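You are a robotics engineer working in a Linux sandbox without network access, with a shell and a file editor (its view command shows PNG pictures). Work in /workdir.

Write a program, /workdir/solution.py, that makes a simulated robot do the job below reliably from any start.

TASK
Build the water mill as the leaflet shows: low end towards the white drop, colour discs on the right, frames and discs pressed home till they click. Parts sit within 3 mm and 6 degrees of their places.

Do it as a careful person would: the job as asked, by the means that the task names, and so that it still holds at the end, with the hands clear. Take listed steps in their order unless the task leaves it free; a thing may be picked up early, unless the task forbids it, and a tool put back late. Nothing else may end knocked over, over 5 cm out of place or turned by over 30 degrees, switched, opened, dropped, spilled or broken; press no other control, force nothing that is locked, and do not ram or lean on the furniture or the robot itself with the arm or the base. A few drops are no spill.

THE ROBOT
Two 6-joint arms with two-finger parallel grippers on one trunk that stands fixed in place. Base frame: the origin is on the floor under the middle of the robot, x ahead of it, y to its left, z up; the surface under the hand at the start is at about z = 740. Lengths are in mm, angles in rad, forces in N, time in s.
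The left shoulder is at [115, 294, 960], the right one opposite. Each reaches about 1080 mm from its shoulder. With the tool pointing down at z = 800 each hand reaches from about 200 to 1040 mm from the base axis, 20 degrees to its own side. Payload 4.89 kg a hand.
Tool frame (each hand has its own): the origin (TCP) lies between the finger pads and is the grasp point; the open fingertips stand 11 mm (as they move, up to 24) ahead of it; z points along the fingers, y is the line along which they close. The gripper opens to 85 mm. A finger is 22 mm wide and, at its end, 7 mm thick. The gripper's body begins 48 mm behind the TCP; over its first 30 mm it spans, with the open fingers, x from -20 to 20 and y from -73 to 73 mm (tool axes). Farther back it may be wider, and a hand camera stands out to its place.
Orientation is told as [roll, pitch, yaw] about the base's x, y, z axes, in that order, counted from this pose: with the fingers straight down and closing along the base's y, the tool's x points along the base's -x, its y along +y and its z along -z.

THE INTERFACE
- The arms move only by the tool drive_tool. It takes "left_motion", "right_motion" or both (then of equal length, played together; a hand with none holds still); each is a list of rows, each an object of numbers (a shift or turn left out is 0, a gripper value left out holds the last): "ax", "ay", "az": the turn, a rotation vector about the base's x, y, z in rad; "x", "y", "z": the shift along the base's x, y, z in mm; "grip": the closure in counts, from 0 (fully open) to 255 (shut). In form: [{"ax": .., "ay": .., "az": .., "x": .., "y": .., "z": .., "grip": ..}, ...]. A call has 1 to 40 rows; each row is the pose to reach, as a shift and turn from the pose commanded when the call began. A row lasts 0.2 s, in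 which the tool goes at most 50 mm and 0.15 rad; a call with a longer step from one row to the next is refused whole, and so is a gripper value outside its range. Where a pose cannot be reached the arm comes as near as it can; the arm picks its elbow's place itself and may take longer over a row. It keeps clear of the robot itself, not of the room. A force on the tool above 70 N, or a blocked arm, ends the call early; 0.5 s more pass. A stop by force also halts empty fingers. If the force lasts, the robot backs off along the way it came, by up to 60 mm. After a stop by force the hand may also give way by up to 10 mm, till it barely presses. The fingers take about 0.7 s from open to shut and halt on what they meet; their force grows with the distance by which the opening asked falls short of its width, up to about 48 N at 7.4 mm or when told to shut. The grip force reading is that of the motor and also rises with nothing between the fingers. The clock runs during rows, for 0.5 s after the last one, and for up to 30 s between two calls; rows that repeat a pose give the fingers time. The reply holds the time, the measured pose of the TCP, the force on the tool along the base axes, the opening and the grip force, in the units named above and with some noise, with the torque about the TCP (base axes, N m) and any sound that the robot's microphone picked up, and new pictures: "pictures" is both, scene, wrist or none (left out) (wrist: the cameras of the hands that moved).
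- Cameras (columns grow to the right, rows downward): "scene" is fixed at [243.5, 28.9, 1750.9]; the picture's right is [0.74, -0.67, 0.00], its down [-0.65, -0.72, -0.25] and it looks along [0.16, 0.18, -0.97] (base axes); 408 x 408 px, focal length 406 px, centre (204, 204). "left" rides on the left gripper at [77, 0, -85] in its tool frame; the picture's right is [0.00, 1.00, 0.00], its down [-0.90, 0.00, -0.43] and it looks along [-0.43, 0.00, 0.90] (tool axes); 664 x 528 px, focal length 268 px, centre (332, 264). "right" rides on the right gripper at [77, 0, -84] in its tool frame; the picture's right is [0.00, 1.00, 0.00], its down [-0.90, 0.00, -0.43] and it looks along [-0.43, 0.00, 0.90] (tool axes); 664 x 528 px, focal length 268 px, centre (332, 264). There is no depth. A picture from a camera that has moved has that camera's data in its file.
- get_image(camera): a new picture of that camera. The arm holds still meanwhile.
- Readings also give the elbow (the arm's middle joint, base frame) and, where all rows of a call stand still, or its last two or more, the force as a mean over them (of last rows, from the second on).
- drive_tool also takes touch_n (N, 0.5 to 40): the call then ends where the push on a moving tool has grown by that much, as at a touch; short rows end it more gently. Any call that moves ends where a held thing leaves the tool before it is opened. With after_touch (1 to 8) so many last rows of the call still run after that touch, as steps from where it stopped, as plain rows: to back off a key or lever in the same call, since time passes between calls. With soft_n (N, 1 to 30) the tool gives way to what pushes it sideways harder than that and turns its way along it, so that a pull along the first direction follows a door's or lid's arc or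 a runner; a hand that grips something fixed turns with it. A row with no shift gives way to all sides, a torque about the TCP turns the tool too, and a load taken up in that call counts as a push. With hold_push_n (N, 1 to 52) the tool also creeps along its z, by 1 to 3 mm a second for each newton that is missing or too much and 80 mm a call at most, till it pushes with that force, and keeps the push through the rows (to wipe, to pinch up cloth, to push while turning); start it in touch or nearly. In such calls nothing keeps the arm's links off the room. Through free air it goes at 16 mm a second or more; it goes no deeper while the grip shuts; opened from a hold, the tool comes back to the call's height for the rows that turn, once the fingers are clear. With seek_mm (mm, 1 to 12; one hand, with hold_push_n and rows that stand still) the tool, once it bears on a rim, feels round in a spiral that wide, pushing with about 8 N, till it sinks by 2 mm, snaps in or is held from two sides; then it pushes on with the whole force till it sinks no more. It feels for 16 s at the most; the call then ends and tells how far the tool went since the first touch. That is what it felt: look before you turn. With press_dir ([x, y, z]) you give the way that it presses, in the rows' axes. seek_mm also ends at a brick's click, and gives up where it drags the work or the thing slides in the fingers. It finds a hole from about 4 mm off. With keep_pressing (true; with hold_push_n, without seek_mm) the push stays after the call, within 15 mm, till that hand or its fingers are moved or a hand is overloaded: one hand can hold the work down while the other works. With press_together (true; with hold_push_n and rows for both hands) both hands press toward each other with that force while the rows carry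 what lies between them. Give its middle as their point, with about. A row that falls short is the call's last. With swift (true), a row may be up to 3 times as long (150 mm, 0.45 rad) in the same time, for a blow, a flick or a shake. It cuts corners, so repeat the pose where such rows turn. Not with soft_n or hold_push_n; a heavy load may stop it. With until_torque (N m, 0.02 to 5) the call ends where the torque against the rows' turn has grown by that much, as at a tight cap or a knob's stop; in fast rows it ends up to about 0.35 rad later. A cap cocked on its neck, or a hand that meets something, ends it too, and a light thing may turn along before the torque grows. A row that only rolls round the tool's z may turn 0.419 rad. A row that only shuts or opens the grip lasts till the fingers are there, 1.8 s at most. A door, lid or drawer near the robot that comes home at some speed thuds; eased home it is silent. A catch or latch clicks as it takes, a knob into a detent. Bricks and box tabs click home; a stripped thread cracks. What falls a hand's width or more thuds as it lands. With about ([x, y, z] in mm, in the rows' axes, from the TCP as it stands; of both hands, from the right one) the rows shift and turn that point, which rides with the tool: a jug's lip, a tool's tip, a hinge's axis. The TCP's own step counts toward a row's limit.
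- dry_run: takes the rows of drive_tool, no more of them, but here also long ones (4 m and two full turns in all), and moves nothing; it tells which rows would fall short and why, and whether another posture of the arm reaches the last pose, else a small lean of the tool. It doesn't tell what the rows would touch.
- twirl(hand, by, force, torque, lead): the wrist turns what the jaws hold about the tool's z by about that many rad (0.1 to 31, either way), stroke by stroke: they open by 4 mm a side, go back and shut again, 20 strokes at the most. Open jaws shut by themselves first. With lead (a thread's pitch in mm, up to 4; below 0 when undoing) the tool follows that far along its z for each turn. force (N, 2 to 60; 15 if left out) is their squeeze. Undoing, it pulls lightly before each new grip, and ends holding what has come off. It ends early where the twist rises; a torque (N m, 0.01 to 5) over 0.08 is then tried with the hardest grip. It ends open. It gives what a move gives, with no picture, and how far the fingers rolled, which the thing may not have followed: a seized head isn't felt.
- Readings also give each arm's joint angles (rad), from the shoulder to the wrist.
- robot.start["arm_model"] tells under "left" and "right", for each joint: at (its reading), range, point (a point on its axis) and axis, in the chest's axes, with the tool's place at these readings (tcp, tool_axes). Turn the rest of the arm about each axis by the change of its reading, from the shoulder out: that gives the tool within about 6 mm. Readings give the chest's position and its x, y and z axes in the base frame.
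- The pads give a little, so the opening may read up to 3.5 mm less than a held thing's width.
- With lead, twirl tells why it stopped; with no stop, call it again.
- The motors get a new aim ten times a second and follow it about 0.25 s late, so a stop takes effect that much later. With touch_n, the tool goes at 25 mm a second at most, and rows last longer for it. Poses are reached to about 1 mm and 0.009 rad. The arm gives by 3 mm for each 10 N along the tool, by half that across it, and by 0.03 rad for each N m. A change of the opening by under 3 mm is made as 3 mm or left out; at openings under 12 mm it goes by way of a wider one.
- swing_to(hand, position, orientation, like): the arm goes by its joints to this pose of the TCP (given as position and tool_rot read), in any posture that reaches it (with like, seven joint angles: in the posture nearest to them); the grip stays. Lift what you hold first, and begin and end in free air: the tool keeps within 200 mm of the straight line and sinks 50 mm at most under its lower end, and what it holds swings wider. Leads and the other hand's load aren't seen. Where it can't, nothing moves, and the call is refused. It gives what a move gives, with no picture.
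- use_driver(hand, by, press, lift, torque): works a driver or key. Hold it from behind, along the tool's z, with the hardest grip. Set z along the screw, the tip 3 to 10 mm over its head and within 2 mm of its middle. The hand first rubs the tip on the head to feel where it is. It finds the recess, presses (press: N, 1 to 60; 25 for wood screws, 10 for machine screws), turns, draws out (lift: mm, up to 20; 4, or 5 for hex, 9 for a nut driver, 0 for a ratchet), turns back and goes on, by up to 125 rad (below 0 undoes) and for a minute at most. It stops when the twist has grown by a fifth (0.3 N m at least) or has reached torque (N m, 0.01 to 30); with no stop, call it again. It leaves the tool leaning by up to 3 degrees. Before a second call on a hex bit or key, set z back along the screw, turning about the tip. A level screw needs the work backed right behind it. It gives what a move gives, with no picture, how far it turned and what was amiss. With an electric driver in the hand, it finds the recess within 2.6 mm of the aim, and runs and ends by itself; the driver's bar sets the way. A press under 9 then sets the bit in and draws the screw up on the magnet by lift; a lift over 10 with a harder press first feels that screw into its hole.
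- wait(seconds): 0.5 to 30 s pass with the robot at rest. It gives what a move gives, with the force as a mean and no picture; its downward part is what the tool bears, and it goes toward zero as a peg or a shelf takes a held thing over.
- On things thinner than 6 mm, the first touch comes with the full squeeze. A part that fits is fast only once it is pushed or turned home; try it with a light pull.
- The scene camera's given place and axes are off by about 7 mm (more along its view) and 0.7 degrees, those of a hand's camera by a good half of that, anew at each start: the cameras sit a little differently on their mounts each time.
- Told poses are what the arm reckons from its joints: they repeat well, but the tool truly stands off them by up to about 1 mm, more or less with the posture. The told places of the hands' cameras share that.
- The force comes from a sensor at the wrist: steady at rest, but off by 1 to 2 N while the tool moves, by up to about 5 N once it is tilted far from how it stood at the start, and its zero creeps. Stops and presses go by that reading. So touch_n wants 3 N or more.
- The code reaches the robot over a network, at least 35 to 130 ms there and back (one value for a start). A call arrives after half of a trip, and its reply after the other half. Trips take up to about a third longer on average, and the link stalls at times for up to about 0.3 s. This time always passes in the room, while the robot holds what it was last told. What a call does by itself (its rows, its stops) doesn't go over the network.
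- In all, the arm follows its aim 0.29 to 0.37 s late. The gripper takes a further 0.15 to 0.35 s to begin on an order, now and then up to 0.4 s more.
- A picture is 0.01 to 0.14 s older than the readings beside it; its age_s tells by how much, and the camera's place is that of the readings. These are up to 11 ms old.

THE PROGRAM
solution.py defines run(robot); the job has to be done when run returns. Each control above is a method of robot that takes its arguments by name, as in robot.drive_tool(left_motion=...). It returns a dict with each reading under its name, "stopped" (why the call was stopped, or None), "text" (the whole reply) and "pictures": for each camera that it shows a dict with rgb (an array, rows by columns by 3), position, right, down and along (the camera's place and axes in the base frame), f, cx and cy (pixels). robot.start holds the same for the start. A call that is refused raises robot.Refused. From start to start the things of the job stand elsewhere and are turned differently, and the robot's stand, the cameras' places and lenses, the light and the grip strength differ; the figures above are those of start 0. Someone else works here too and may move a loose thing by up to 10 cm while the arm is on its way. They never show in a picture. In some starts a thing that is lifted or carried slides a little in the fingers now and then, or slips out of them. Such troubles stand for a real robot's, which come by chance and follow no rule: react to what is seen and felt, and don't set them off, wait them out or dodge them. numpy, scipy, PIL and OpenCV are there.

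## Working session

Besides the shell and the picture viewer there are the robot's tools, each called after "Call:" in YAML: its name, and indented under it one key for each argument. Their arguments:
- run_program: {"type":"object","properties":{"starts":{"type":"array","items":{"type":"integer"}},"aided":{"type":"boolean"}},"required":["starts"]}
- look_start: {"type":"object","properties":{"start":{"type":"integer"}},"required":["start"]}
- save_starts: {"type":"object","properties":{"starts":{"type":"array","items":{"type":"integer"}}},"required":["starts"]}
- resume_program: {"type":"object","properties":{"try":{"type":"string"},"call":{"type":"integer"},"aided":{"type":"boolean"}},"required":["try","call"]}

Start 0 reads:
t: 0.0
left_position: [464.3, 451.1, 978.8]
left_tool_rot: [0.004, -0.002, 0.0]
left_ft_force: [0.0, 0.0, 0.0]
left_wrist_torque: [0.0, 0.0, 0.0]
left_opening: 85.2
left_grip_force: 0.0
left_joint angles: [-0.412, -0.182, 0.0, 2.166, 1.986, 1.573, -0.412]
left_elbow: [-7.0, 383.0, 1378.1]
right_position: [559.5, -35.4, 1069.6]
right_tool_rot: [0.001, 0.0, 0.0]
right_ft_force: [0.0, 0.0, 0.0]
right_wrist_torque: [0.0, 0.0, 0.0]
right_opening: 85.2
right_grip_force: 0.2
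right_joint angles: [0.442, 0.304, 0.0, 1.405, 1.709, 1.571, 0.443]
right_elbow: [172.0, -359.1, 1364.9]
chest position: [-0.0, -0.1, 960.0]
chest axes: [[1.0, -0.0002, 0.0], [0.0002, 1.0, 0.0], [0.0, 0.0, 1.0]]
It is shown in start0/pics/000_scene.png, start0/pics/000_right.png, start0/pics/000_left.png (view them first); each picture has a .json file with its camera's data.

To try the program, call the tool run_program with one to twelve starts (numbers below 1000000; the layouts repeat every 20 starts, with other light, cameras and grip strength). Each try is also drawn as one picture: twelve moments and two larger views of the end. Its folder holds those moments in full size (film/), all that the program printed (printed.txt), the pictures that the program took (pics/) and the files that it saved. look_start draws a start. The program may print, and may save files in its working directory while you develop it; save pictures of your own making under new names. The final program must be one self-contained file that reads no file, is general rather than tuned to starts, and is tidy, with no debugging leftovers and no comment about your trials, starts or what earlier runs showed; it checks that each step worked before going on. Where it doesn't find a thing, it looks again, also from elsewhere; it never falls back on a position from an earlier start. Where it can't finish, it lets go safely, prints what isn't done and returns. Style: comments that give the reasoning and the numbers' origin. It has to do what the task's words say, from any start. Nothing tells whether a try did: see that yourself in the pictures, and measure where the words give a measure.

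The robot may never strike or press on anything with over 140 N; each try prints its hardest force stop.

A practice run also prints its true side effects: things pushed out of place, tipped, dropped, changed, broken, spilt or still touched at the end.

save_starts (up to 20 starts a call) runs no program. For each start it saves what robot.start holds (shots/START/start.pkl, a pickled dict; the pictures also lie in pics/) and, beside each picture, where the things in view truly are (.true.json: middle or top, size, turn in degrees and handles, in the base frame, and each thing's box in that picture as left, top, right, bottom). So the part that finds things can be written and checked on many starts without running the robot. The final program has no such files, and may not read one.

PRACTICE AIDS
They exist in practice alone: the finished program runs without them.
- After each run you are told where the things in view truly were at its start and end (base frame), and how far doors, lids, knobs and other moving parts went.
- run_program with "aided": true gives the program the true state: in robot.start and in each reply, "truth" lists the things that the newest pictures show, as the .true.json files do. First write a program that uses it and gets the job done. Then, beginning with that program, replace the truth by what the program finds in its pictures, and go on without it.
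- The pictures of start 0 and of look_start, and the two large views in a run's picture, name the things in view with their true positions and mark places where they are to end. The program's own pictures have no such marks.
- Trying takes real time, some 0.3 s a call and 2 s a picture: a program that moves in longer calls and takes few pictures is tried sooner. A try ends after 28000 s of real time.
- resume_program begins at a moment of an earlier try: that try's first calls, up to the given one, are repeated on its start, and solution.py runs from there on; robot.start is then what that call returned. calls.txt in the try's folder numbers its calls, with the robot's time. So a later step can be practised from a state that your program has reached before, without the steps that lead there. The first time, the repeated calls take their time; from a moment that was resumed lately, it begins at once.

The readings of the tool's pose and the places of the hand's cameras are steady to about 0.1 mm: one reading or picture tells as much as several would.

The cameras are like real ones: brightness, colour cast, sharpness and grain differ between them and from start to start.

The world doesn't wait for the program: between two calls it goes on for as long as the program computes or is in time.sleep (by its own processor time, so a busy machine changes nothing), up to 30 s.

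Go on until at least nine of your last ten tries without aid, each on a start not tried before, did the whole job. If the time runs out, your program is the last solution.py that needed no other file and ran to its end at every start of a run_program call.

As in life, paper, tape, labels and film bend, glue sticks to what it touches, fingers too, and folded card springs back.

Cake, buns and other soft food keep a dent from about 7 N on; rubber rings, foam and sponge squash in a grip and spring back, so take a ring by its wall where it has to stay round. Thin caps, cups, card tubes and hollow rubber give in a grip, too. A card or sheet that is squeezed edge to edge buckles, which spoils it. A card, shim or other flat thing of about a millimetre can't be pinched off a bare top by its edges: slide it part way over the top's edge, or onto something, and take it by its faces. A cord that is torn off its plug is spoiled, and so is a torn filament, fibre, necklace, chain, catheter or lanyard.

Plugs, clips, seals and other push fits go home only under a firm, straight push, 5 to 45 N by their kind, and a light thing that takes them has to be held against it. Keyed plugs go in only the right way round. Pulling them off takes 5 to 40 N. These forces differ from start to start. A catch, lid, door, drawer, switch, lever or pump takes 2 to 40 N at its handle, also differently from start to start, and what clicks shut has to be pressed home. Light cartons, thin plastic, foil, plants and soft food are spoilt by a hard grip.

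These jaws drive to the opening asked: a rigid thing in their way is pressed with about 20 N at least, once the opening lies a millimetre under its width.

```bash
cd /workdir; ls -laR . | head -50; cat start0/pics/*.json; nproc; free -g; python3 -V
```

```text
.:
total 16
drwxr-xr-x  4 agent agent 4096 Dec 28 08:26 .
drwxr-xr-x 22 root  root  4096 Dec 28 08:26 ..
drwxr-xr-x  2 agent agent 4096 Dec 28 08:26 pics
drwxr-xr-x  3 agent agent 4096 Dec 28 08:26 start0

./pics:
total 8
drwxr-xr-x 2 agent agent 4096 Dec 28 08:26 .
drwxr-xr-x 4 agent agent 4096 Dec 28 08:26 ..

./start0:
total 12
drwxr-xr-x 3 agent agent 4096 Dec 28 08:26 .
drwxr-xr-x 4 agent agent 4096 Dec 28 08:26 ..
drwxr-xr-x 2 agent agent 4096 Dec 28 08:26 pics

./start0/pics:
total 1204
drwxr-xr-x 2 agent agent   4096 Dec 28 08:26 .
drwxr-xr-x 3 agent agent   4096 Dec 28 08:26 ..
-rw-r--r-- 1 agent agent    188 Jan  1  1970 000_left.json
-rw-r--r-- 1 agent agent 503651 Jan  1  1970 000_left.png
-rw-r--r-- 1 agent agent    192 Jan  1  1970 000_right.json
-rw-r--r-- 1 agent agent 418901 Jan  1  1970 000_right.png
-rw-r--r-- 1 agent agent    195 Jan  1  1970 000_scene.json
-rw-r--r-- 1 agent agent 285956 Jan  1  1970 000_scene.png
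{"position": [387.4, 451.2, 1063.0], "right": [0.0, 1.0, 0.0022], "down": [0.9015, -0.0009, 0.4328], "along": [0.4328, 0.002, -0.9015], "f": 267.7, "cx": 332.0, "cy": 264.0, "age_s": 0.11}{"position": [482.8, -35.0, 1153.9], "right": [0.001, 1.0, 0.0004], "down": [0.9018, -0.001, 0.4321], "along": [0.4321, -0.0001, -0.9018], "f": 267.7, "cx": 332.0, "cy": 264.0, "age_s": 0.107}{"position": [243.5, 28.9, 1750.9], "right": [0.7438, -0.6684, 0.0], "down": [-0.6479, -0.7211, -0.2455], "along": [0.1641, 0.1826, -0.9694], "f": 406.3, "cx": 204.0, "cy": 204.0, "age_s": 0.083}2
               total        used        free      shared  buff/cache   available
Mem:               3           0           3           0           0           3
Swap:              0           0           0
Python 3.13.15
```

View /workdir/start0/pics/000_scene.png

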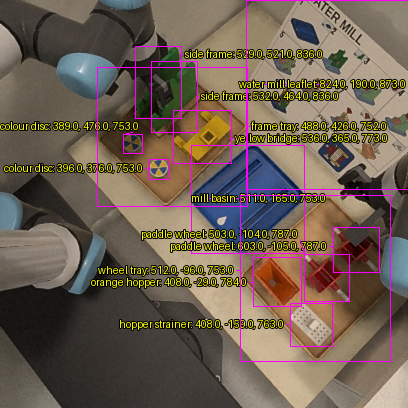

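View /workdir/start0/pics/000_right.png

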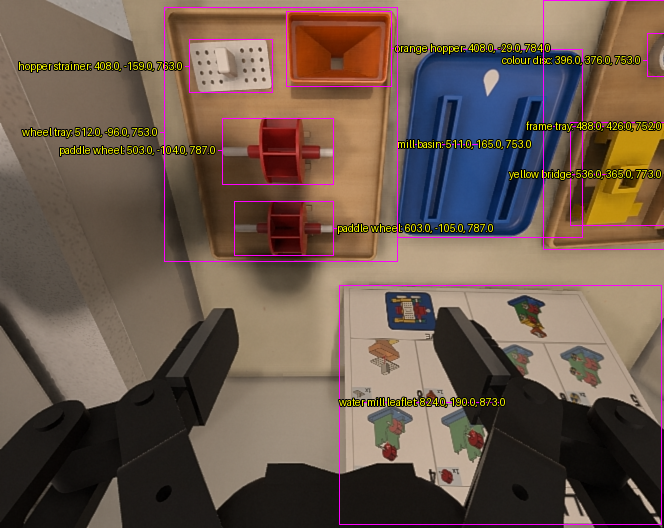

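View /workdir/start0/pics/000_left.png

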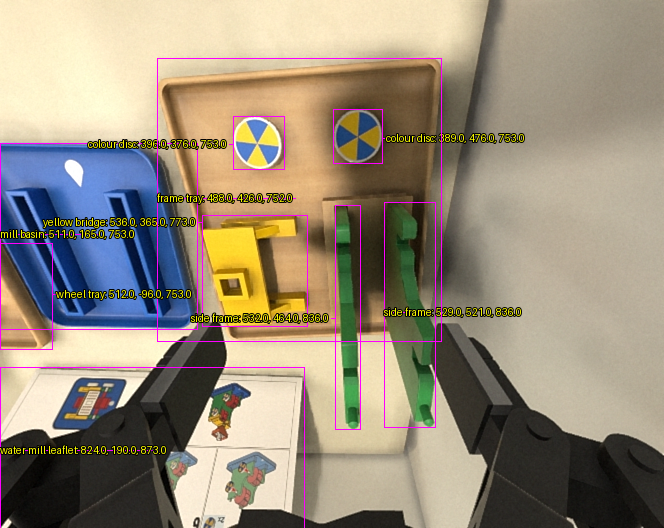

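Call:
save_starts:
  starts: [0,1,2,3,4,5,6,7,8,9,10,11,12,13,14,15,16,17,18,19]

```text
shots/0: start.pkl, pics/000_scene.true.json, pics/000_right.true.json, pics/000_left.true.json
shots/1: start.pkl, pics/000_scene.true.json, pics/000_right.true.json, pics/000_left.true.json
shots/2: start.pkl, pics/000_scene.true.json, pics/000_right.true.json, pics/000_left.true.json
shots/3: start.pkl, pics/000_scene.true.json, pics/000_right.true.json, pics/000_left.true.json
shots/4: start.pkl, pics/000_scene.true.json, pics/000_right.true.json, pics/000_left.true.json
shots/5: start.pkl, pics/000_scene.true.json, pics/000_right.true.json, pics/000_left.true.json
shots/6: start.pkl, pics/000_scene.true.json, pics/000_right.true.json, pics/000_left.true.json
shots/7: start.pkl, pics/000_scene.true.json, pics/000_right.true.json, pics/000_left.true.json
shots/8: start.pkl, pics/000_scene.true.json, pics/000_right.true.json, pics/000_left.true.json
shots/9: start.pkl, pics/000_scene.true.json, pics/000_right.true.json, pics/000_left.true.json
shots/10: start.pkl, pics/000_scene.true.json, pics/000_right.true.json, pics/000_left.true.json
shots/11: start.pkl, pics/000_scene.true.json, pics/000_right.true.json, pics/000_left.true.json
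shots/12: start.pkl, pics/000_scene.true.json, pics/000_right.true.json, pics/000_left.true.json
shots/13: start.pkl, pics/000_scene.true.json, pics/000_right.true.json, pics/000_left.true.json
shots/14: start.pkl, pics/000_scene.true.json, pics/000_right.true.json, pics/000_left.true.json
shots/15: start.pkl, pics/000_scene.true.json, pics/000_right.true.json, pics/000_left.true.json
shots/16: start.pkl, pics/000_scene.true.json, pics/000_right.true.json, pics/000_left.true.json
shots/17: start.pkl, pics/000_scene.true.json, pics/000_right.true.json, pics/000_left.true.json
shots/18: start.pkl, pics/000_scene.true.json, pics/000_right.true.json, pics/000_left.true.json
shots/19: start.pkl, pics/000_scene.true.json, pics/000_right.true.json, pics/000_left.true.json
```

```bash
cd /workdir; ls shots/0 shots/0/pics; cat shots/0/pics/000_scene.true.json; echo; python3 -c "
import pickle
d=pickle.load(open('shots/0/start.pkl','rb'))
for k,v in d.items():
    if k=='pictures':
        for c,p in v.items(): print(c,{a:(b if a!='rgb' else b.shape) for a,b in p.items()})
    else: print(k,':',v)
"; pip list 2>/dev/null
```

```text
shots/0:
pics
start.pkl

shots/0/pics:
000_left.json
000_left.png
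000_left.true.json
000_right.json
000_right.png
000_right.true.json
000_scene.json
000_scene.png
000_scene.true.json
{"time_s": 0.0, "things": [{"name": "mill basin", "centre": [511.0, 165.0, 753.0], "size": [200.0, 230.0, 26.0], "yaw": -91.0, "tilt": 0, "foot_top_z": [740.0, 766.0], "box": [191, 145, 304, 253]}, {"name": "paddle wheel", "centre": [603.0, -105.0, 787.0], "size": [76.0, 76.0, 138.0], "yaw": 93.0, "tilt": 90, "foot_top_z": [749.0, 825.0], "box": [333, 227, 379, 272]}, {"name": "paddle wheel", "centre": [503.0, -104.0, 787.0], "size": [76.0, 76.0, 138.0], "yaw": 93.0, "tilt": 90, "foot_top_z": [749.0, 825.0], "box": [304, 254, 349, 301]}, {"name": "yellow bridge", "centre": [536.0, 365.0, 773.0], "size": [124.0, 94.0, 56.0], "yaw": 4.0, "tilt": 0, "foot_top_z": [745.0, 801.0], "box": [173, 110, 231, 163]}, {"name": "orange hopper", "centre": [408.0, -29.0, 784.0], "size": [100.0, 56.0, 72.0], "yaw": -91.0, "tilt": 0, "foot_top_z": [748.0, 820.0], "box": [253, 257, 301, 306]}, {"name": "hopper strainer", "centre": [408.0, -159.0, 763.0], "size": [93.0, 49.0, 36.0], "yaw": -88.0, "tilt": 0, "foot_top_z": [745.0, 781.0], "box": [290, 303, 332, 346]}, {"name": "side frame", "centre": [529.0, 521.0, 836.0], "size": [12.0, 150.0, 174.0], "yaw": -86.0, "tilt": 0, "foot_top_z": [749.0, 923.0], "box": [135, 46, 181, 118]}, {"name": "colour disc", "centre": [389.0, 476.0, 753.0], "size": [48.0, 48.0, 16.0], "yaw": -61.0, "tilt": 0, "foot_top_z": [745.0, 761.0], "box": [123, 134, 142, 153]}, {"name": "side frame", "centre": [532.0, 464.0, 836.0], "size": [12.0, 150.0, 174.0], "yaw": -86.0, "tilt": 0, "foot_top_z": [749.0, 923.0], "box": [151, 61, 197, 132]}, {"name": "colour disc", "centre": [396.0, 376.0, 753.0], "size": [48.0, 48.0, 16.0], "yaw": -36.0, "tilt": 0, "foot_top_z":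 [745.0, 761.0], "box": [149, 159, 168, 179]}, {"name": "frame tray", "centre": [488.0, 426.0, 752.0], "size": [264.0, 310.0, 25.0], "yaw": -86.0, "tilt": 0, "foot_top_z": [740.0, 765.0], "box": [97, 67, 247, 206]}, {"name": "wheel tray", "centre": [512.0, -96.0, 753.0], "size": [264.0, 310.0, 26.0], "yaw": -91.0, "tilt": 0, "foot_top_z": [740.0, 766.0], "box": [240, 195, 390, 361]}, {"name": "water mill leaflet", "centre": [824.0, 190.0, 873.0], "size": [420.0, 193.0, 265.0], "yaw": -92.0, "tilt": 0, "foot_top_z": [740.0, 1005.0], "box": [246, 0, 408, 189]}]}
stopped : None
text : t: 0.0
left_position: [464.3, 451.1, 978.8]
left_tool_rot: [0.004, -0.002, 0.0]
left_ft_force: [0.0, 0.0, 0.0]
left_wrist_torque: [0.0, 0.0, 0.0]
left_opening: 85.2
left_grip_force: 0.0
left_joint angles: [-0.412, -0.182, 0.0, 2.166, 1.986, 1.573, -0.412]
left_elbow: [-7.0, 383.0, 1378.1]
right_position: [559.5, -35.4, 1069.6]
right_tool_rot: [0.001, 0.0, 0.0]
right_ft_force: [0.0, 0.0, 0.0]
right_wrist_torque: [0.0, 0.0, 0.0]
right_opening: 85.2
right_grip_force: 0.2
right_joint angles: [0.442, 0.304, 0.0, 1.405, 1.709, 1.571, 0.443]
right_elbow: [172.0, -359.1, 1364.9]
chest position: [-0.0, -0.1, 960.0]
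chest axes: [[1.0, -0.0002, 0.0], [0.0002, 1.0, 0.0], [0.0, 0.0, 1.0]]
t : 0.0
left_position : [464.3, 451.1, 978.8]
left_tool_rot : [0.004, -0.002, 0.0]
left_ft_force : [0.0, 0.0, 0.0]
left_wrist_torque : [0.0, 0.0, 0.0]
left_opening : 85.2
left_grip_force : 0.0
left_joint angles : [-0.412, -0.182, 0.0, 2.166, 1.986, 1.573, -0.412]
left_elbow : [-7.0, 383.0, 1378.1]
right_position : [559.5, -35.4, 1069.6]
right_tool_rot : [0.001, 0.0, 0.0]
right_ft_force : [0.0, 0.0, 0.0]
right_wrist_torque : [0.0, 0.0, 0.0]
right_opening : 85.2
right_grip_force : 0.2
right_joint angles : [0.442, 0.304, 0.0, 1.405, 1.709, 1.571, 0.443]
right_elbow : [172.0, -359.1, 1364.9]
chest position : [-0.0, -0.1, 960.0]
chest axes : [[1.0, -0.0002, 0.0], [0.0002, 1.0, 0.0], [0.0, 0.0, 1.0]]
scene {'position': array([ 243.5,   28.9, 1750.9]), 'right': array([ 0.7438, -0.6684,  0.    ]), 'down': array([-0.6479, -0.7211, -0.2455]), 'along': array([ 0.1641,  0.1826, -0.9694]), 'f': 406.3, 'cx': 204.0, 'cy': 204.0, 'age_s': 0.083, 'rgb': (408, 408, 3)}
right {'position': array([ 482.8,  -35. , 1153.9]), 'right': array([1.e-03, 1.e+00, 4.e-04]), 'down': array([ 0.9018, -0.001 ,  0.4321]), 'along': array([ 4.321e-01, -1.000e-04, -9.018e-01]), 'f': 267.7, 'cx': 332.0, 'cy': 264.0, 'age_s': 0.107, 'rgb': (528, 664, 3)}
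left {'position': array([ 387.4,  451.2, 1063. ]), 'right': array([0.    , 1.    , 0.0022]), 'down': array([ 9.015e-01, -9.000e-04,  4.328e-01]), 'along': array([ 0.4328,  0.002 , -0.9015]), 'f': 267.7, 'cx': 332.0, 'cy': 264.0, 'age_s': 0.11, 'rgb': (528, 664, 3)}
arm_model : {'left': {'at': [-0.41225, -0.18151, 0.0, 2.16543, 1.98601, 1.57324, -0.41172], 'range': [[-2.96706, 2.96706], [-1.65806, 1.95477], [0.0, 0.0], [0.03491, 2.86234], [-1.15192, 4.76475], [-2.96706, 2.96706], [-3.05433, 3.05433]], 'point': [[60.0, 420.0, 0.0], [115.3, 293.6, 0.0], [115.3, 293.6, 0.0], [-7.5, 382.8, 418.0], [321.4, 526.7, 260.7], [372.3, 410.3, 260.7], [464.1, 450.7, 160.9]], 'axis': [[0.0, 0.0, -1.0], [-0.4007, 0.9162, 0.0], [0.0, 0.0, 0.0], [-0.4007, 0.9162, 0.0], [0.4007, -0.9162, 0.0], [0.9162, 0.4007, 0.0023], [-0.0011, -0.0031, 1.0]], 'slides': [False, False, False, False, False, False, False], 'tcp': [464.2, 451.2, 18.9], 'tool_axes': [[-1.0, -0.0006, -0.0011], [-0.0006, 1.0, 0.0031], [0.0011, 0.0031, -1.0]]}, 'right': {'at': [0.44209, 0.30456, 0.0, 1.40429, 1.70938, 1.56992, 0.44262], 'range': [[-2.96706, 2.96706], [-1.65806, 1.95477], [0.0, 0.0], [0.03491, 2.86234], [-1.15192, 4.76475], [-2.96706, 2.96706], [-3.05433, 3.05433]], 'point': [[60.0, -420.0, 0.0], [1.0, -295.3, 0.0], [1.0, -295.3, 0.0], [172.2, -359.2, 405.4], [523.2, -193.1, 351.5], [468.8, -78.3, 351.5], [559.2, -35.4, 251.6]], 'axis': [[0.0, 0.0, 1.0], [-0.4278, 0.9039, 0.0], [0.0, 0.0, 0.0], [-0.4278, 0.9039, 0.0], [0.4278, -0.9039, 0.0], [-0.9039, -0.4278, -0.0007], [0.0002, 0.0011, -1.0]], 'slides': [False, False, False, False, False, False, False], 'tcp': [559.3, -35.2, 109.6], 'tool_axes': [[-1.0, 0.0006, -0.0002], [0.0006, 1.0, 0.0011], [0.0002, 0.0011, -1.0]]}}
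```

```bash
cd /workdir; python3 -c "
import json,pickle,numpy as np
for s in range(20):
    d=pickle.load(open(f'shots/{s}/start.pkl','rb'))
    T={}
    print('==',s,d['left_position'],d['right_position'],d['left_tool_rot'],d['right_tool_rot'],d['chest position'],d['pictures']['scene']['position'],d['pictures']['scene']['f'],d['pictures']['left']['f'],d['pictures']['left']['rgb'].shape,d['pictures']['scene']['rgb'].shape)
    for c in ['scene','left','right']:
        for t in json.load(open(f'shots/{s}/pics/000_{c}.true.json'))['things']:
            T[(t['name'],tuple(t['centre']))]=t
    for k in sorted(T): t=T[k]; print('   ',t['name'],t['centre'],t['size'],t['yaw'],t['tilt'],t['foot_top_z'])
" > all.txt; head -75 all.txt; grep == all.txt; python3 -c "
import numpy,scipy,cv2,PIL; print(numpy.__version__,scipy.__version__,cv2.__version__)
import matplotlib"
python3 -c "
from PIL import Image
W=Image.new('RGB',(408*5,408*4))
for s in range(20):
    W.paste(Image.open(f'/workdir/shots/{s}/pics/000_scene.png'),(408*(s%5),408*(s//5)))
W.save('/workdir/m.png')"
```

```text
== 0 [464.3, 451.1, 978.8] [559.5, -35.4, 1069.6] [0.004, -0.002, 0.0] [0.001, 0.0, 0.0] [-0.0, -0.1, 960.0] [ 243.5   28.9 1750.9] 406.3 267.7 (528, 664, 3) (408, 408, 3)
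    colour disc [389.0, 476.0, 753.0] [48.0, 48.0, 16.0] -61.0 0 [745.0, 761.0]
    colour disc [396.0, 376.0, 753.0] [48.0, 48.0, 16.0] -36.0 0 [745.0, 761.0]
    frame tray [488.0, 426.0, 752.0] [264.0, 310.0, 25.0] -86.0 0 [740.0, 765.0]
    hopper strainer [408.0, -159.0, 763.0] [93.0, 49.0, 36.0] -88.0 0 [745.0, 781.0]
    mill basin [511.0, 165.0, 753.0] [200.0, 230.0, 26.0] -91.0 0 [740.0, 766.0]
    orange hopper [408.0, -29.0, 784.0] [100.0, 56.0, 72.0] -91.0 0 [748.0, 820.0]
    paddle wheel [503.0, -104.0, 787.0] [76.0, 76.0, 138.0] 93.0 90 [749.0, 825.0]
    paddle wheel [603.0, -105.0, 787.0] [76.0, 76.0, 138.0] 93.0 90 [749.0, 825.0]
    side frame [529.0, 521.0, 836.0] [12.0, 150.0, 174.0] -86.0 0 [749.0, 923.0]
    side frame [532.0, 464.0, 836.0] [12.0, 150.0, 174.0] -86.0 0 [749.0, 923.0]
    water mill leaflet [824.0, 190.0, 873.0] [420.0, 193.0, 265.0] -92.0 0 [740.0, 1005.0]
    wheel tray [512.0, -96.0, 753.0] [264.0, 310.0, 26.0] -91.0 0 [740.0, 766.0]
    yellow bridge [536.0, 365.0, 773.0] [124.0, 94.0, 56.0] 4.0 0 [745.0, 801.0]
== 1 [470.1, 434.7, 1073.3] [554.0, -86.8, 1087.9] [0.0, 0.0, 0.0] [0.002, -0.002, 0.0] [0.0, -0.1, 960.1] [ 238.7   53.8 1730.1] 409.6 267.7 (528, 664, 3) (408, 408, 3)
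    colour disc [526.0, 475.0, 753.0] [48.0, 48.0, 16.0] -62.0 0 [745.0, 761.0]
    colour disc [532.0, 375.0, 753.0] [48.0, 48.0, 16.0] -37.0 0 [745.0, 761.0]
    frame tray [624.0, 425.0, 752.0] [264.0, 310.0, 25.0] -87.0 0 [740.0, 765.0]
    hopper strainer [502.0, -191.0, 763.0] [93.0, 49.0, 36.0] -84.0 0 [745.0, 781.0]
    mill basin [552.0, 149.0, 753.0] [200.0, 230.0, 26.0] 95.0 0 [740.0, 766.0]
    orange hopper [492.0, -61.0, 784.0] [100.0, 56.0, 72.0] -87.0 0 [748.0, 820.0]
    paddle wheel [593.0, -128.0, 787.0] [76.0, 76.0, 138.0] 97.0 90 [749.0, 825.0]
    paddle wheel [693.0, -123.0, 787.0] [76.0, 76.0, 138.0] 97.0 90 [749.0, 825.0]
    side frame [666.0, 519.0, 836.0] [12.0, 150.0, 174.0] -87.0 0 [749.0, 923.0]
    side frame [669.0, 462.0, 836.0] [12.0, 150.0, 174.0] -87.0 0 [749.0, 923.0]
    wheel tray [601.0, -120.0, 753.0] [264.0, 310.0, 26.0] -87.0 0 [740.0, 766.0]
    yellow bridge [672.0, 363.0, 773.0] [124.0, 94.0, 56.0] 3.0 0 [745.0, 801.0]
== 2 [492.4, 591.2, 1009.1] [558.1, 48.0, 1044.2] [0.0, 0.0, 0.0] [0.0, 0.0, 0.0] [-0.0, 0.0, 959.9] [ 390.9  254.  1765.6] 370.6 267.7 (528, 664, 3) (408, 408, 3)
    colour disc [516.0, 585.0, 753.0] [48.0, 48.0, 16.0] -43.0 0 [745.0, 761.0]
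    colour disc [521.0, 685.0, 753.0] [48.0, 48.0, 16.0] -68.0 0 [745.0, 761.0]
    frame tray [613.0, 626.0, 752.0] [264.0, 310.0, 25.0] -93.0 0 [740.0, 765.0]
    hopper strainer [515.0, 11.0, 763.0] [93.0, 49.0, 36.0] -86.0 0 [745.0, 781.0]
    mill basin [621.0, 365.0, 753.0] [200.0, 230.0, 26.0] -92.0 0 [740.0, 766.0]
== 0 [464.3, 451.1, 978.8] [559.5, -35.4, 1069.6] [0.004, -0.002, 0.0] [0.001, 0.0, 0.0] [-0.0, -0.1, 960.0] [ 243.5   28.9 1750.9] 406.3 267.7 (528, 664, 3) (408, 408, 3)
== 1 [470.1, 434.7, 1073.3] [554.0, -86.8, 1087.9] [0.0, 0.0, 0.0] [0.002, -0.002, 0.0] [0.0, -0.1, 960.1] [ 238.7   53.8 1730.1] 409.6 267.7 (528, 664, 3) (408, 408, 3)
== 2 [492.4, 591.2, 1009.1] [558.1, 48.0, 1044.2] [0.0, 0.0, 0.0] [0.0, 0.0, 0.0] [-0.0, 0.0, 959.9] [ 390.9  254.  1765.6] 370.6 267.7 (528, 664, 3) (408, 408, 3)
2.3.5 1.16.1 4.12.0Traceback (most recent call last):
  File "<string>", line 10, in <module>
    for k in sorted(T): t=T[k]; print('   ',t['name'],t['centre'],t['size'],t['yaw'],t['tilt'],t['foot_top_z'])
                                                                  ~^^^^^^^^
KeyError: 'size'
Traceback (most recent call last):
  File "<string>", line 3, in <module>
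    import matplotlib
ModuleNotFoundError: No module named 'matplotlib'
```

View /workdir/m.png

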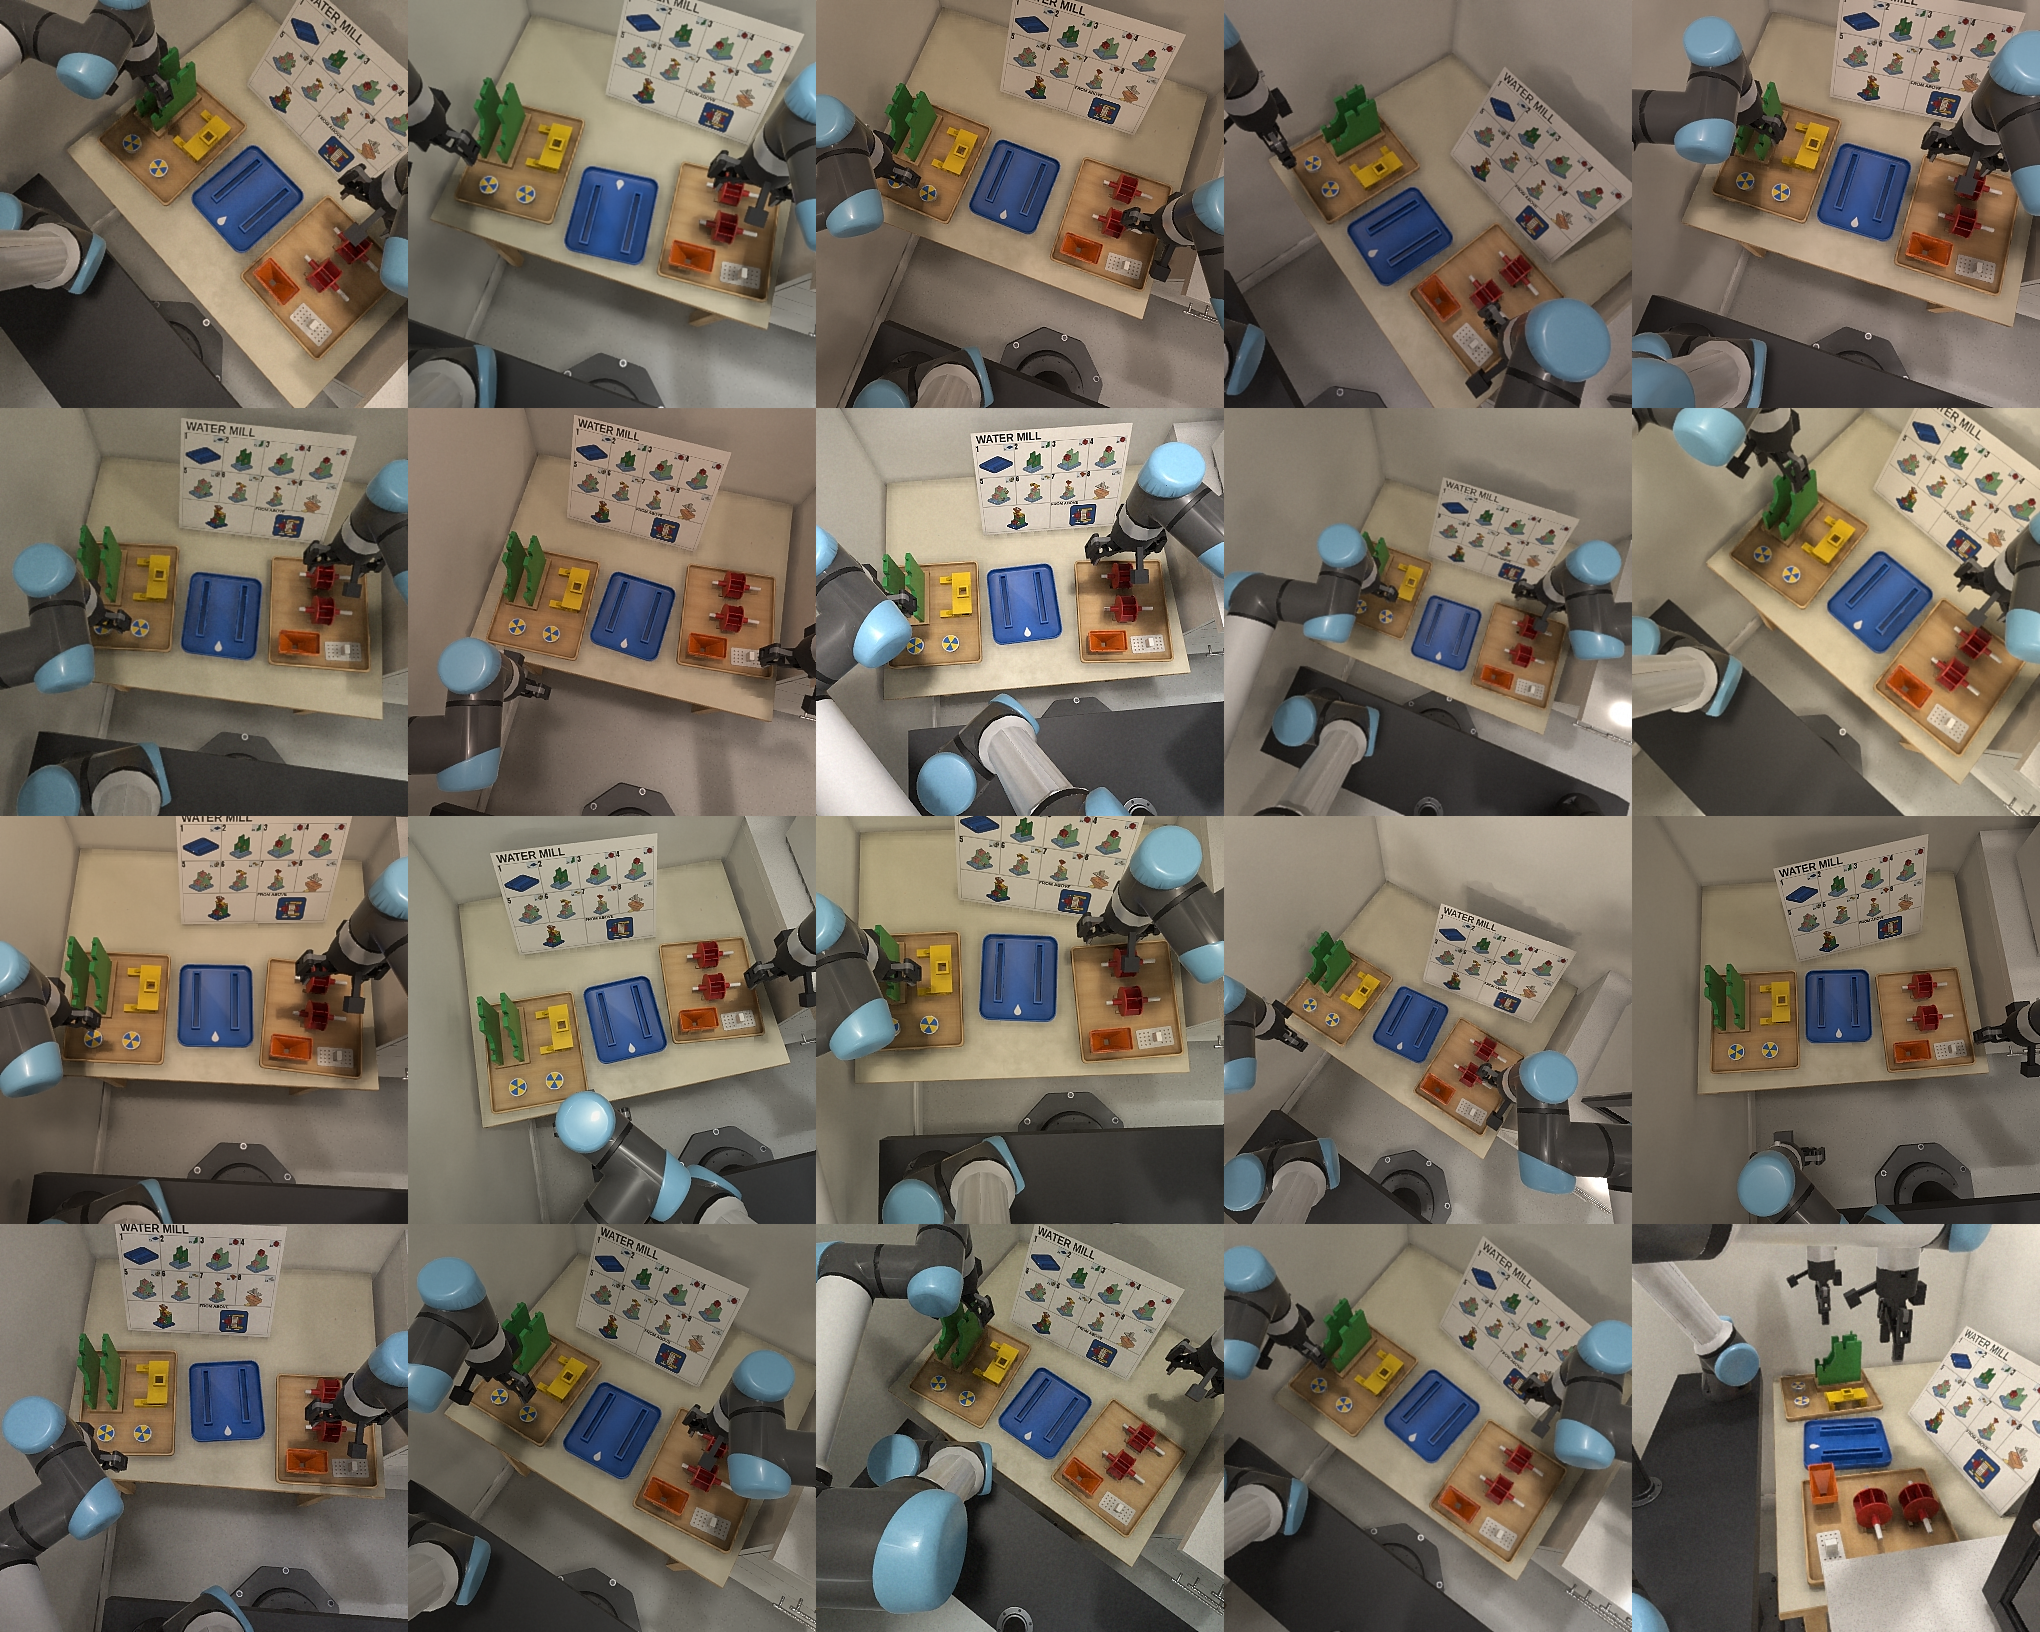

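```bash
cd /workdir; python3 -c "
import json,pickle,numpy as np
for s in range(20):
    d=pickle.load(open(f'shots/{s}/start.pkl','rb'))
    T={}
    print('==',s,d['left_position'],d['right_position'],d['left_tool_rot'],d['right_tool_rot'],d['pictures']['scene']['position'],d['pictures']['scene']['f'],d['pictures']['left']['f'])
    for c in ['scene','left','right']:
        for t in json.load(open(f'shots/{s}/pics/000_{c}.true.json'))['things']:
            T[(t['name'],tuple(t.get('centre',t.get('top',[]))))]=t
    for k in sorted(T): t=T[k]; print('   ',t['name'],t.get('centre'),t.get('size'),t.get('yaw'),t.get('tilt'),t.get('foot_top_z'), '' if 'size' in t else t)
" > all.txt; grep == all.txt; for n in 'mill basin' 'frame tray' 'wheel tray' leaflet; do grep "$n" all.txt | cut -c1-100; done; grep None all.txt | cut -c1-250
```

```text
== 0 [464.3, 451.1, 978.8] [559.5, -35.4, 1069.6] [0.004, -0.002, 0.0] [0.001, 0.0, 0.0] [ 243.5   28.9 1750.9] 406.3 267.7
== 1 [470.1, 434.7, 1073.3] [554.0, -86.8, 1087.9] [0.0, 0.0, 0.0] [0.002, -0.002, 0.0] [ 238.7   53.8 1730.1] 409.6 267.7
== 2 [492.4, 591.2, 1009.1] [558.1, 48.0, 1044.2] [0.0, 0.0, 0.0] [0.0, 0.0, 0.0] [ 390.9  254.  1765.6] 370.6 267.7
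== 3 [441.6, 550.1, 1083.9] [560.2, 5.7, 1056.2] [-0.002, 0.0, 0.002] [0.002, -0.002, 0.0] [ 429.5   73.1 1722.5] 378.9 267.7
== 4 [541.7, 399.7, 987.8] [560.3, -1.3, 1078.4] [-0.003, 0.001, 0.002] [0.002, -0.001, 0.0] [ 240.3  113.  1732.5] 394.0 267.7
== 5 [389.5, 402.9, 996.0] [557.6, -59.1, 1026.2] [0.0, 0.0, 0.0] [0.002, 0.0, 0.0] [ 208.   165.8 1739. ] 384.7 267.7
== 6 [465.7, 392.9, 980.9] [622.7, -123.4, 1044.6] [0.0, 0.0, 0.0] [0.0, 0.0, 0.0] [ 426.8  193.4 1754.7] 358.8 267.7
== 7 [391.5, 514.4, 1085.3] [472.8, 37.6, 1078.2] [0.0, 0.0, 0.0] [0.0, 0.0, 0.0] [ 184.6  275.6 1763.3] 359.7 267.7
== 8 [431.1, 357.9, 1061.2] [558.7, -41.8, 1056.4] [0.0, -0.002, -0.002] [0.002, 0.0, 0.0] [ 291.8  134.6 1796.8] 302.3 267.7
== 9 [488.5, 420.0, 1087.8] [559.5, -31.9, 1034.6] [0.0, 0.0, -0.002] [0.0, 0.0, 0.0] [ 198.6   22.  1740.4] 388.8 267.7
== 10 [467.2, 447.3, 1008.8] [557.7, -47.6, 1082.5] [0.0, 0.0, 0.0] [0.0, 0.0, 0.002] [ 287.   180.2 1750.4] 383.5 267.7
== 11 [348.4, 486.0, 1005.4] [557.6, 57.3, 1042.6] [0.002, -0.002, 0.0] [0.0, 0.0, 0.0] [ 340.6  455.1 1763.2] 371.9 267.7
== 12 [485.9, 453.8, 1068.2] [559.5, 29.9, 1056.6] [0.0, -0.002, 0.0] [0.002, -0.002, 0.0] [ 306.   212.2 1795.6] 402.4 267.7
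== 13 [382.9, 544.2, 1030.9] [559.3, 31.1, 1060.5] [0.0, 0.0, 0.0] [0.0, 0.0, -0.002] [ 420.7  155.8 1781.1] 306.8 267.7
== 14 [345.1, 487.9, 983.6] [560.3, 1.1, 992.5] [0.0, 0.0, 0.0] [0.0, 0.0, 0.0] [ 445.9  386.9 1761.5] 340.7 267.7
== 15 [436.5, 561.2, 1001.9] [554.3, 82.3, 1016.9] [0.002, 0.002, 0.0] [0.0, 0.0, 0.0] [ 307.1  324.6 1756.4] 384.4 267.7
== 16 [421.2, 369.9, 1055.4] [559.6, -32.5, 985.4] [0.0, 0.0, 0.0] [0.0, 0.0, 0.0] [ 227.3   12.9 1732.1] 379.9 267.7
== 17 [416.2, 495.0, 1051.4] [560.4, 4.8, 1053.1] [0.0, 0.0, 0.0] [0.0, 0.0, 0.0] [ 111.9  117.5 1735. ] 349.0 267.7
== 18 [418.4, 435.3, 1020.0] [608.1, -76.0, 1045.4] [0.0, 0.0, 0.0] [0.0, 0.0, 0.0] [ 276.4  -13.8 1763.6] 364.8 267.7
== 19 [377.2, 414.2, 1015.0] [471.2, 55.1, 1068.3] [-0.002, 0.002, 0.0] [0.0, 0.0, 0.0] [ 261.9 -581.2 1362.8] 342.3 267.7
    mill basin [511.0, 165.0, 753.0] [200.0, 230.0, 26.0] -91.0 0 [740.0, 766.0] 
    mill basin [552.0, 149.0, 753.0] [200.0, 230.0, 26.0] 95.0 0 [740.0, 766.0] 
    mill basin [621.0, 365.0, 753.0] [200.0, 230.0, 26.0] -92.0 0 [740.0, 766.0] 
    mill basin [576.0, 363.0, 753.0] [200.0, 230.0, 26.0] -92.0 0 [740.0, 766.0] 
    mill basin [568.0, 155.0, 753.0] [200.0, 230.0, 26.0] -90.0 0 [740.0, 766.0] 
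    mill basin [518.0, 155.0, 753.0] [200.0, 230.0, 26.0] -90.0 0 [740.0, 766.0] 
    mill basin [750.0, 197.0, 753.0] [200.0, 230.0, 26.0] -95.0 0 [740.0, 766.0] 
    mill basin [491.0, 226.0, 753.0] [200.0, 230.0, 26.0] -88.0 0 [740.0, 766.0] 
    mill basin [450.0, 143.0, 753.0] [200.0, 230.0, 26.0] -87.0 0 [740.0, 766.0] 
    mill basin [526.0, 151.0, 753.0] [200.0, 230.0, 26.0] -91.0 0 [740.0, 766.0] 
    mill basin [604.0, 153.0, 753.0] [200.0, 230.0, 26.0] -88.0 0 [740.0, 766.0] 
    mill basin [616.0, 354.0, 753.0] [200.0, 230.0, 26.0] -89.0 0 [740.0, 766.0] 
    mill basin [560.0, 207.0, 753.0] [200.0, 230.0, 26.0] -94.0 0 [740.0, 766.0] 
    mill basin [638.0, 358.0, 753.0] [200.0, 230.0, 26.0] -83.0 0 [740.0, 766.0] 
    mill basin [735.0, 357.0, 753.0] [200.0, 230.0, 26.0] -93.0 0 [740.0, 766.0] 
    mill basin [687.0, 301.0, 753.0] [200.0, 230.0, 26.0] -83.0 0 [740.0, 766.0] 
    mill basin [555.0, 205.0, 753.0] [200.0, 230.0, 26.0] -87.0 0 [740.0, 766.0] 
    mill basin [418.0, 255.0, 753.0] [200.0, 230.0, 26.0] -90.0 0 [740.0, 766.0] 
    mill basin [537.0, 165.0, 753.0] [200.0, 230.0, 26.0] -95.0 0 [740.0, 766.0] 
    mill basin [394.0, 146.0, 753.0] [200.0, 230.0, 26.0] -95.0 0 [740.0, 766.0] 
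    frame tray [488.0, 426.0, 752.0] [264.0, 310.0, 25.0] -86.0 0 [740.0, 765.0] 
    frame tray [624.0, 425.0, 752.0] [264.0, 310.0, 25.0] -87.0 0 [740.0, 765.0] 
    frame tray [613.0, 626.0, 752.0] [264.0, 310.0, 25.0] -93.0 0 [740.0, 765.0] 
    frame tray [592.0, 629.0, 752.0] [264.0, 310.0, 25.0] -91.0 0 [740.0, 765.0] 
    frame tray [594.0, 405.0, 752.0] [264.0, 310.0, 25.0] -91.0 0 [740.0, 765.0] 
    frame tray [544.0, 420.0, 752.0] [264.0, 310.0, 25.0] -86.0 0 [740.0, 765.0] 
    frame tray [733.0, 457.0, 752.0] [264.0, 310.0, 25.0] -89.0 0 [740.0, 765.0] 
    frame tray [484.0, 487.0, 752.0] [264.0, 310.0, 25.0] -91.0 0 [740.0, 765.0] 
    frame tray [518.0, 409.0, 752.0] [264.0, 310.0, 25.0] -89.0 0 [740.0, 765.0] 
    frame tray [516.0, 429.0, 752.0] [264.0, 310.0, 25.0] -86.0 0 [740.0, 765.0] 
    frame tray [590.0, 414.0, 752.0] [264.0, 310.0, 25.0] -90.0 0 [740.0, 765.0] 
    frame tray [578.0, 620.0, 752.0] [264.0, 310.0, 25.0] -92.0 0 [740.0, 765.0] 
    frame tray [536.0, 489.0, 752.0] [264.0, 310.0, 25.0] -89.0 0 [740.0, 765.0] 
    frame tray [593.0, 640.0, 752.0] [264.0, 310.0, 25.0] -90.0 0 [740.0, 765.0] 
    frame tray [667.0, 571.0, 752.0] [264.0, 310.0, 25.0] -87.0 0 [740.0, 765.0] 
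    frame tray [563.0, 471.0, 752.0] [264.0, 310.0, 25.0] -90.0 0 [740.0, 765.0] 
    frame tray [404.0, 524.0, 752.0] [264.0, 310.0, 25.0] -83.0 0 [740.0, 765.0] 
    frame tray [506.0, 435.0, 752.0] [264.0, 310.0, 25.0] -92.0 0 [740.0, 765.0] 
    frame tray [385.0, 419.0, 752.0] [264.0, 310.0, 25.0] -87.0 0 [740.0, 765.0] 
    wheel tray [512.0, -96.0, 753.0] [264.0, 310.0, 26.0] -91.0 0 [740.0, 766.0] 
    wheel tray [601.0, -120.0, 753.0] [264.0, 310.0, 26.0] -87.0 0 [740.0, 766.0] 
    wheel tray [618.0, 77.0, 753.0] [264.0, 310.0, 26.0] -89.0 0 [740.0, 766.0] 
    wheel tray [657.0, 101.0, 753.0] [264.0, 310.0, 26.0] -88.0 0 [740.0, 766.0] 
    wheel tray [561.0, -98.0, 753.0] [264.0, 310.0, 26.0] -90.0 0 [740.0, 766.0] 
    wheel tray [560.0, -103.0, 753.0] [264.0, 310.0, 26.0] -88.0 0 [740.0, 766.0] 
    wheel tray [803.0, -70.0, 753.0] [264.0, 310.0, 26.0] -86.0 0 [740.0, 766.0] 
    wheel tray [447.0, -60.0, 753.0] [264.0, 310.0, 26.0] -94.0 0 [740.0, 766.0] 
    wheel tray [473.0, -119.0, 753.0] [264.0, 310.0, 26.0] -87.0 0 [740.0, 766.0] 
    wheel tray [493.0, -104.0, 753.0] [264.0, 310.0, 26.0] -88.0 0 [740.0, 766.0] 
    wheel tray [585.0, -109.0, 753.0] [264.0, 310.0, 26.0] -94.0 0 [740.0, 766.0] 
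    wheel tray [656.0, 88.0, 753.0] [264.0, 310.0, 26.0] -96.0 0 [740.0, 766.0] 
    wheel tray [490.0, -72.0, 753.0] [264.0, 310.0, 26.0] -87.0 0 [740.0, 766.0] 
    wheel tray [603.0, 94.0, 753.0] [264.0, 310.0, 26.0] -89.0 0 [740.0, 766.0] 
    wheel tray [676.0, 98.0, 753.0] [264.0, 310.0, 26.0] -89.0 0 [740.0, 766.0] 
    wheel tray [622.0, 29.0, 753.0] [264.0, 310.0, 26.0] -89.0 0 [740.0, 766.0] 
    wheel tray [565.0, -63.0, 753.0] [264.0, 310.0, 26.0] -86.0 0 [740.0, 766.0] 
    wheel tray [412.0, -5.0, 753.0] [264.0, 310.0, 26.0] -93.0 0 [740.0, 766.0] 
    wheel tray [472.0, -107.0, 753.0] [264.0, 310.0, 26.0] -89.0 0 [740.0, 766.0] 
    wheel tray [412.0, -118.0, 753.0] [264.0, 310.0, 26.0] -92.0 0 [740.0, 766.0] 
    water mill leaflet [824.0, 190.0, 873.0] [420.0, 193.0, 265.0] -92.0 0 [740.0, 1005.0] 
    water mill leaflet [866.0, 101.0, 873.0] [420.0, 193.0, 265.0] -90.0 0 [740.0, 1005.0] 
    water mill leaflet [822.0, 122.0, 873.0] [420.0, 193.0, 265.0] -90.0 0 [740.0, 1005.0] 
    water mill leaflet [801.0, 109.0, 873.0] [420.0, 193.0, 265.0] -88.0 0 [740.0, 1005.0] 
    water mill leaflet [864.0, 171.0, 873.0] [420.0, 193.0, 265.0] -94.0 0 [740.0, 1005.0] 
    water mill leaflet [842.0, 141.0, 873.0] [420.0, 193.0, 265.0] -100.0 0 [740.0, 1005.0] 
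    water mill leaflet [724.0, 327.0, 873.0] [420.0, 193.0, 265.0] -84.0 0 [740.0, 1005.0] 
    water mill leaflet [843.0, 98.0, 873.0] [420.0, 193.0, 265.0] -101.0 0 [740.0, 1005.0] 
    water mill leaflet [742.0, 67.0, 873.0] [420.0, 193.0, 265.0] -80.0 0 [740.0, 1005.0] 
    mini oven door [677.0, -361.0, 1053.0] None None None None {'name': 'mini oven door', 'centre': [677.0, -361.0, 1053.0], 'handles': [[633.0, -358.0, 1148.0]], 'moves': 'turns', 'axis': [0.0, -1.0, 0.0], 'pivot': [677.0, -400.0, 932.0], 'now': -0.
    mini oven door [677.0, -361.0, 1053.0] None None None None {'name': 'mini oven door', 'centre': [677.0, -361.0, 1053.0], 'handles': [[633.0, -358.0, 1148.0]], 'moves': 'turns', 'axis': [0.0, -1.0, 0.0], 'pivot': [677.0, -400.0, 932.0], 'now': -0.
    mini oven door [827.0, -511.0, 1053.0] None None None None {'name': 'mini oven door', 'centre': [827.0, -511.0, 1053.0], 'handles': [[783.0, -508.0, 1148.0]], 'moves': 'turns', 'axis': [0.0, -1.0, 0.0], 'pivot': [827.0, -550.0, 932.0], 'now': -0.
    mini oven door [677.0, -361.0, 1053.0] None None None None {'name': 'mini oven door', 'centre': [677.0, -361.0, 1053.0], 'handles': [[633.0, -358.0, 1148.0]], 'moves': 'turns', 'axis': [0.0, -1.0, 0.0], 'pivot': [677.0, -400.0, 932.0], 'now': -0.
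    mini oven door [677.0, -361.0, 1053.0] None None None None {'name': 'mini oven door', 'centre': [677.0, -361.0, 1053.0], 'handles': [[633.0, -358.0, 1148.0]], 'moves': 'turns', 'axis': [0.0, -1.0, 0.0], 'pivot': [677.0, -400.0, 932.0], 'now': -0.
    mini oven door [777.0, -361.0, 1053.0] None None None None {'name': 'mini oven door', 'centre': [777.0, -361.0, 1053.0], 'handles': [[733.0, -358.0, 1148.0]], 'moves': 'turns', 'axis': [0.0, -1.0, 0.0], 'pivot': [777.0, -400.0, 932.0], 'now': -0.
```

```bash
mkdir -p /workdir/dev; cd /workdir; cat > dev/base.py <<'EOF'
import numpy as np, cv2, pickle
from scipy.spatial.transform import Rotation as Rot
R0=np.array([[-1.,0,0],[0,1,0],[0,0,-1]])
def rotm(rpy): return Rot.from_euler('xyz',rpy).as_matrix()@R0
def rv(v): return Rot.from_rotvec(v).as_matrix()
class B:
    def __init__(s,robot):
        s.r=robot; s.last=robot.start; s.n=0
    def pose(s,h):
        return np.array(s.last[h+'_position'],float), rotm(s.last[h+'_tool_rot'])
    def go(s,h,p,R=None,grip=None,step=40,astep=0.13,hold=1,**kw):
        p0,Rc=s.pose(h)
        if R is None: R=Rc
        d=np.array(p,float)-p0; w=Rot.from_matrix(R@Rc.T).as_rotvec()
        n=int(max(1,np.ceil(np.linalg.norm(d)/step),np.ceil(np.linalg.norm(w)/astep)))
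        rows=[]
        for i in list(range(1,n+1))+[n]*hold:
            a=i/n
            row=dict(x=d[0]*a,y=d[1]*a,z=d[2]*a,ax=w[0]*a,ay=w[1]*a,az=w[2]*a)
            row={k:float(v) for k,v in row.items()}
            if grip is not None: row['grip']=grip
            rows.append(row)
        s.last=s.r.drive_tool(**{h+'_motion':rows},**kw)
        q,Rq=s.pose(h)
        print(h,'go',np.round(p,1),'err',np.round(q-p,1),np.round(Rot.from_matrix(Rq@R.T).as_rotvec(),3),s.last['stopped'],'F',s.last[h+'_ft_force'],'open',s.last[h+'_opening'],'t',s.last['t'])
        return s.last
    def snap(s,h,name=None):
        r=s.r.get_image(camera=h)
        pic=r['pictures'][h]
        s.n+=1
        pickle.dump(dict(pic=pic,truth=r.get('truth'),state={k:v for k,v in s.last.items() if k not in('pictures','truth')}),open(f'snap_{s.n:03d}_{name or h}.pkl','wb'))
        return pic
    def campose(s,target,dirn,dist,right):
        # tool pose so the camera looks along dirn at target from dist
        a=np.array(dirn,float); a/=np.linalg.norm(a)
        r=np.array(right,float); r-=a*(r@a); r/=np.linalg.norm(r)
        d=np.cross(a,r)
        C=np.array([[0,1,0],[-0.9018,0,-0.4321],[-0.4321,0,0.9018]]).T
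        R=np.array([r,d,a]).T@C.T
        return np.array(target)-a*dist-R@np.array([77,0,-84.5]),R
EOF
cat > dev/e1.py <<'EOF'
def run(robot):
    b=B(robot)
    print(robot.start.get('truth'))
    b.go('left',[464,520,1100])
    n=np.array([0.81,0,-0.59])
    up=np.array([0.59,0,0.81])
    c=np.array([815,190,873.])
    p,R=b.campose(c+up*60,n,300,[0,1,0]); b.go('right',p,R); b.snap('right')
    for u in (90,0,-70):
        ys=(-150,-50,50,150) if u!=0 else (150,50,-50,-150)
        for y in ys:
            p,R=b.campose(c+up*(u+20)+[0,y,0],n,175,[0,1,0]); b.go('right',p,R); b.snap('right')
EOF
cat dev/base.py dev/e1.py > solution.py
```

```text
(no output)
```

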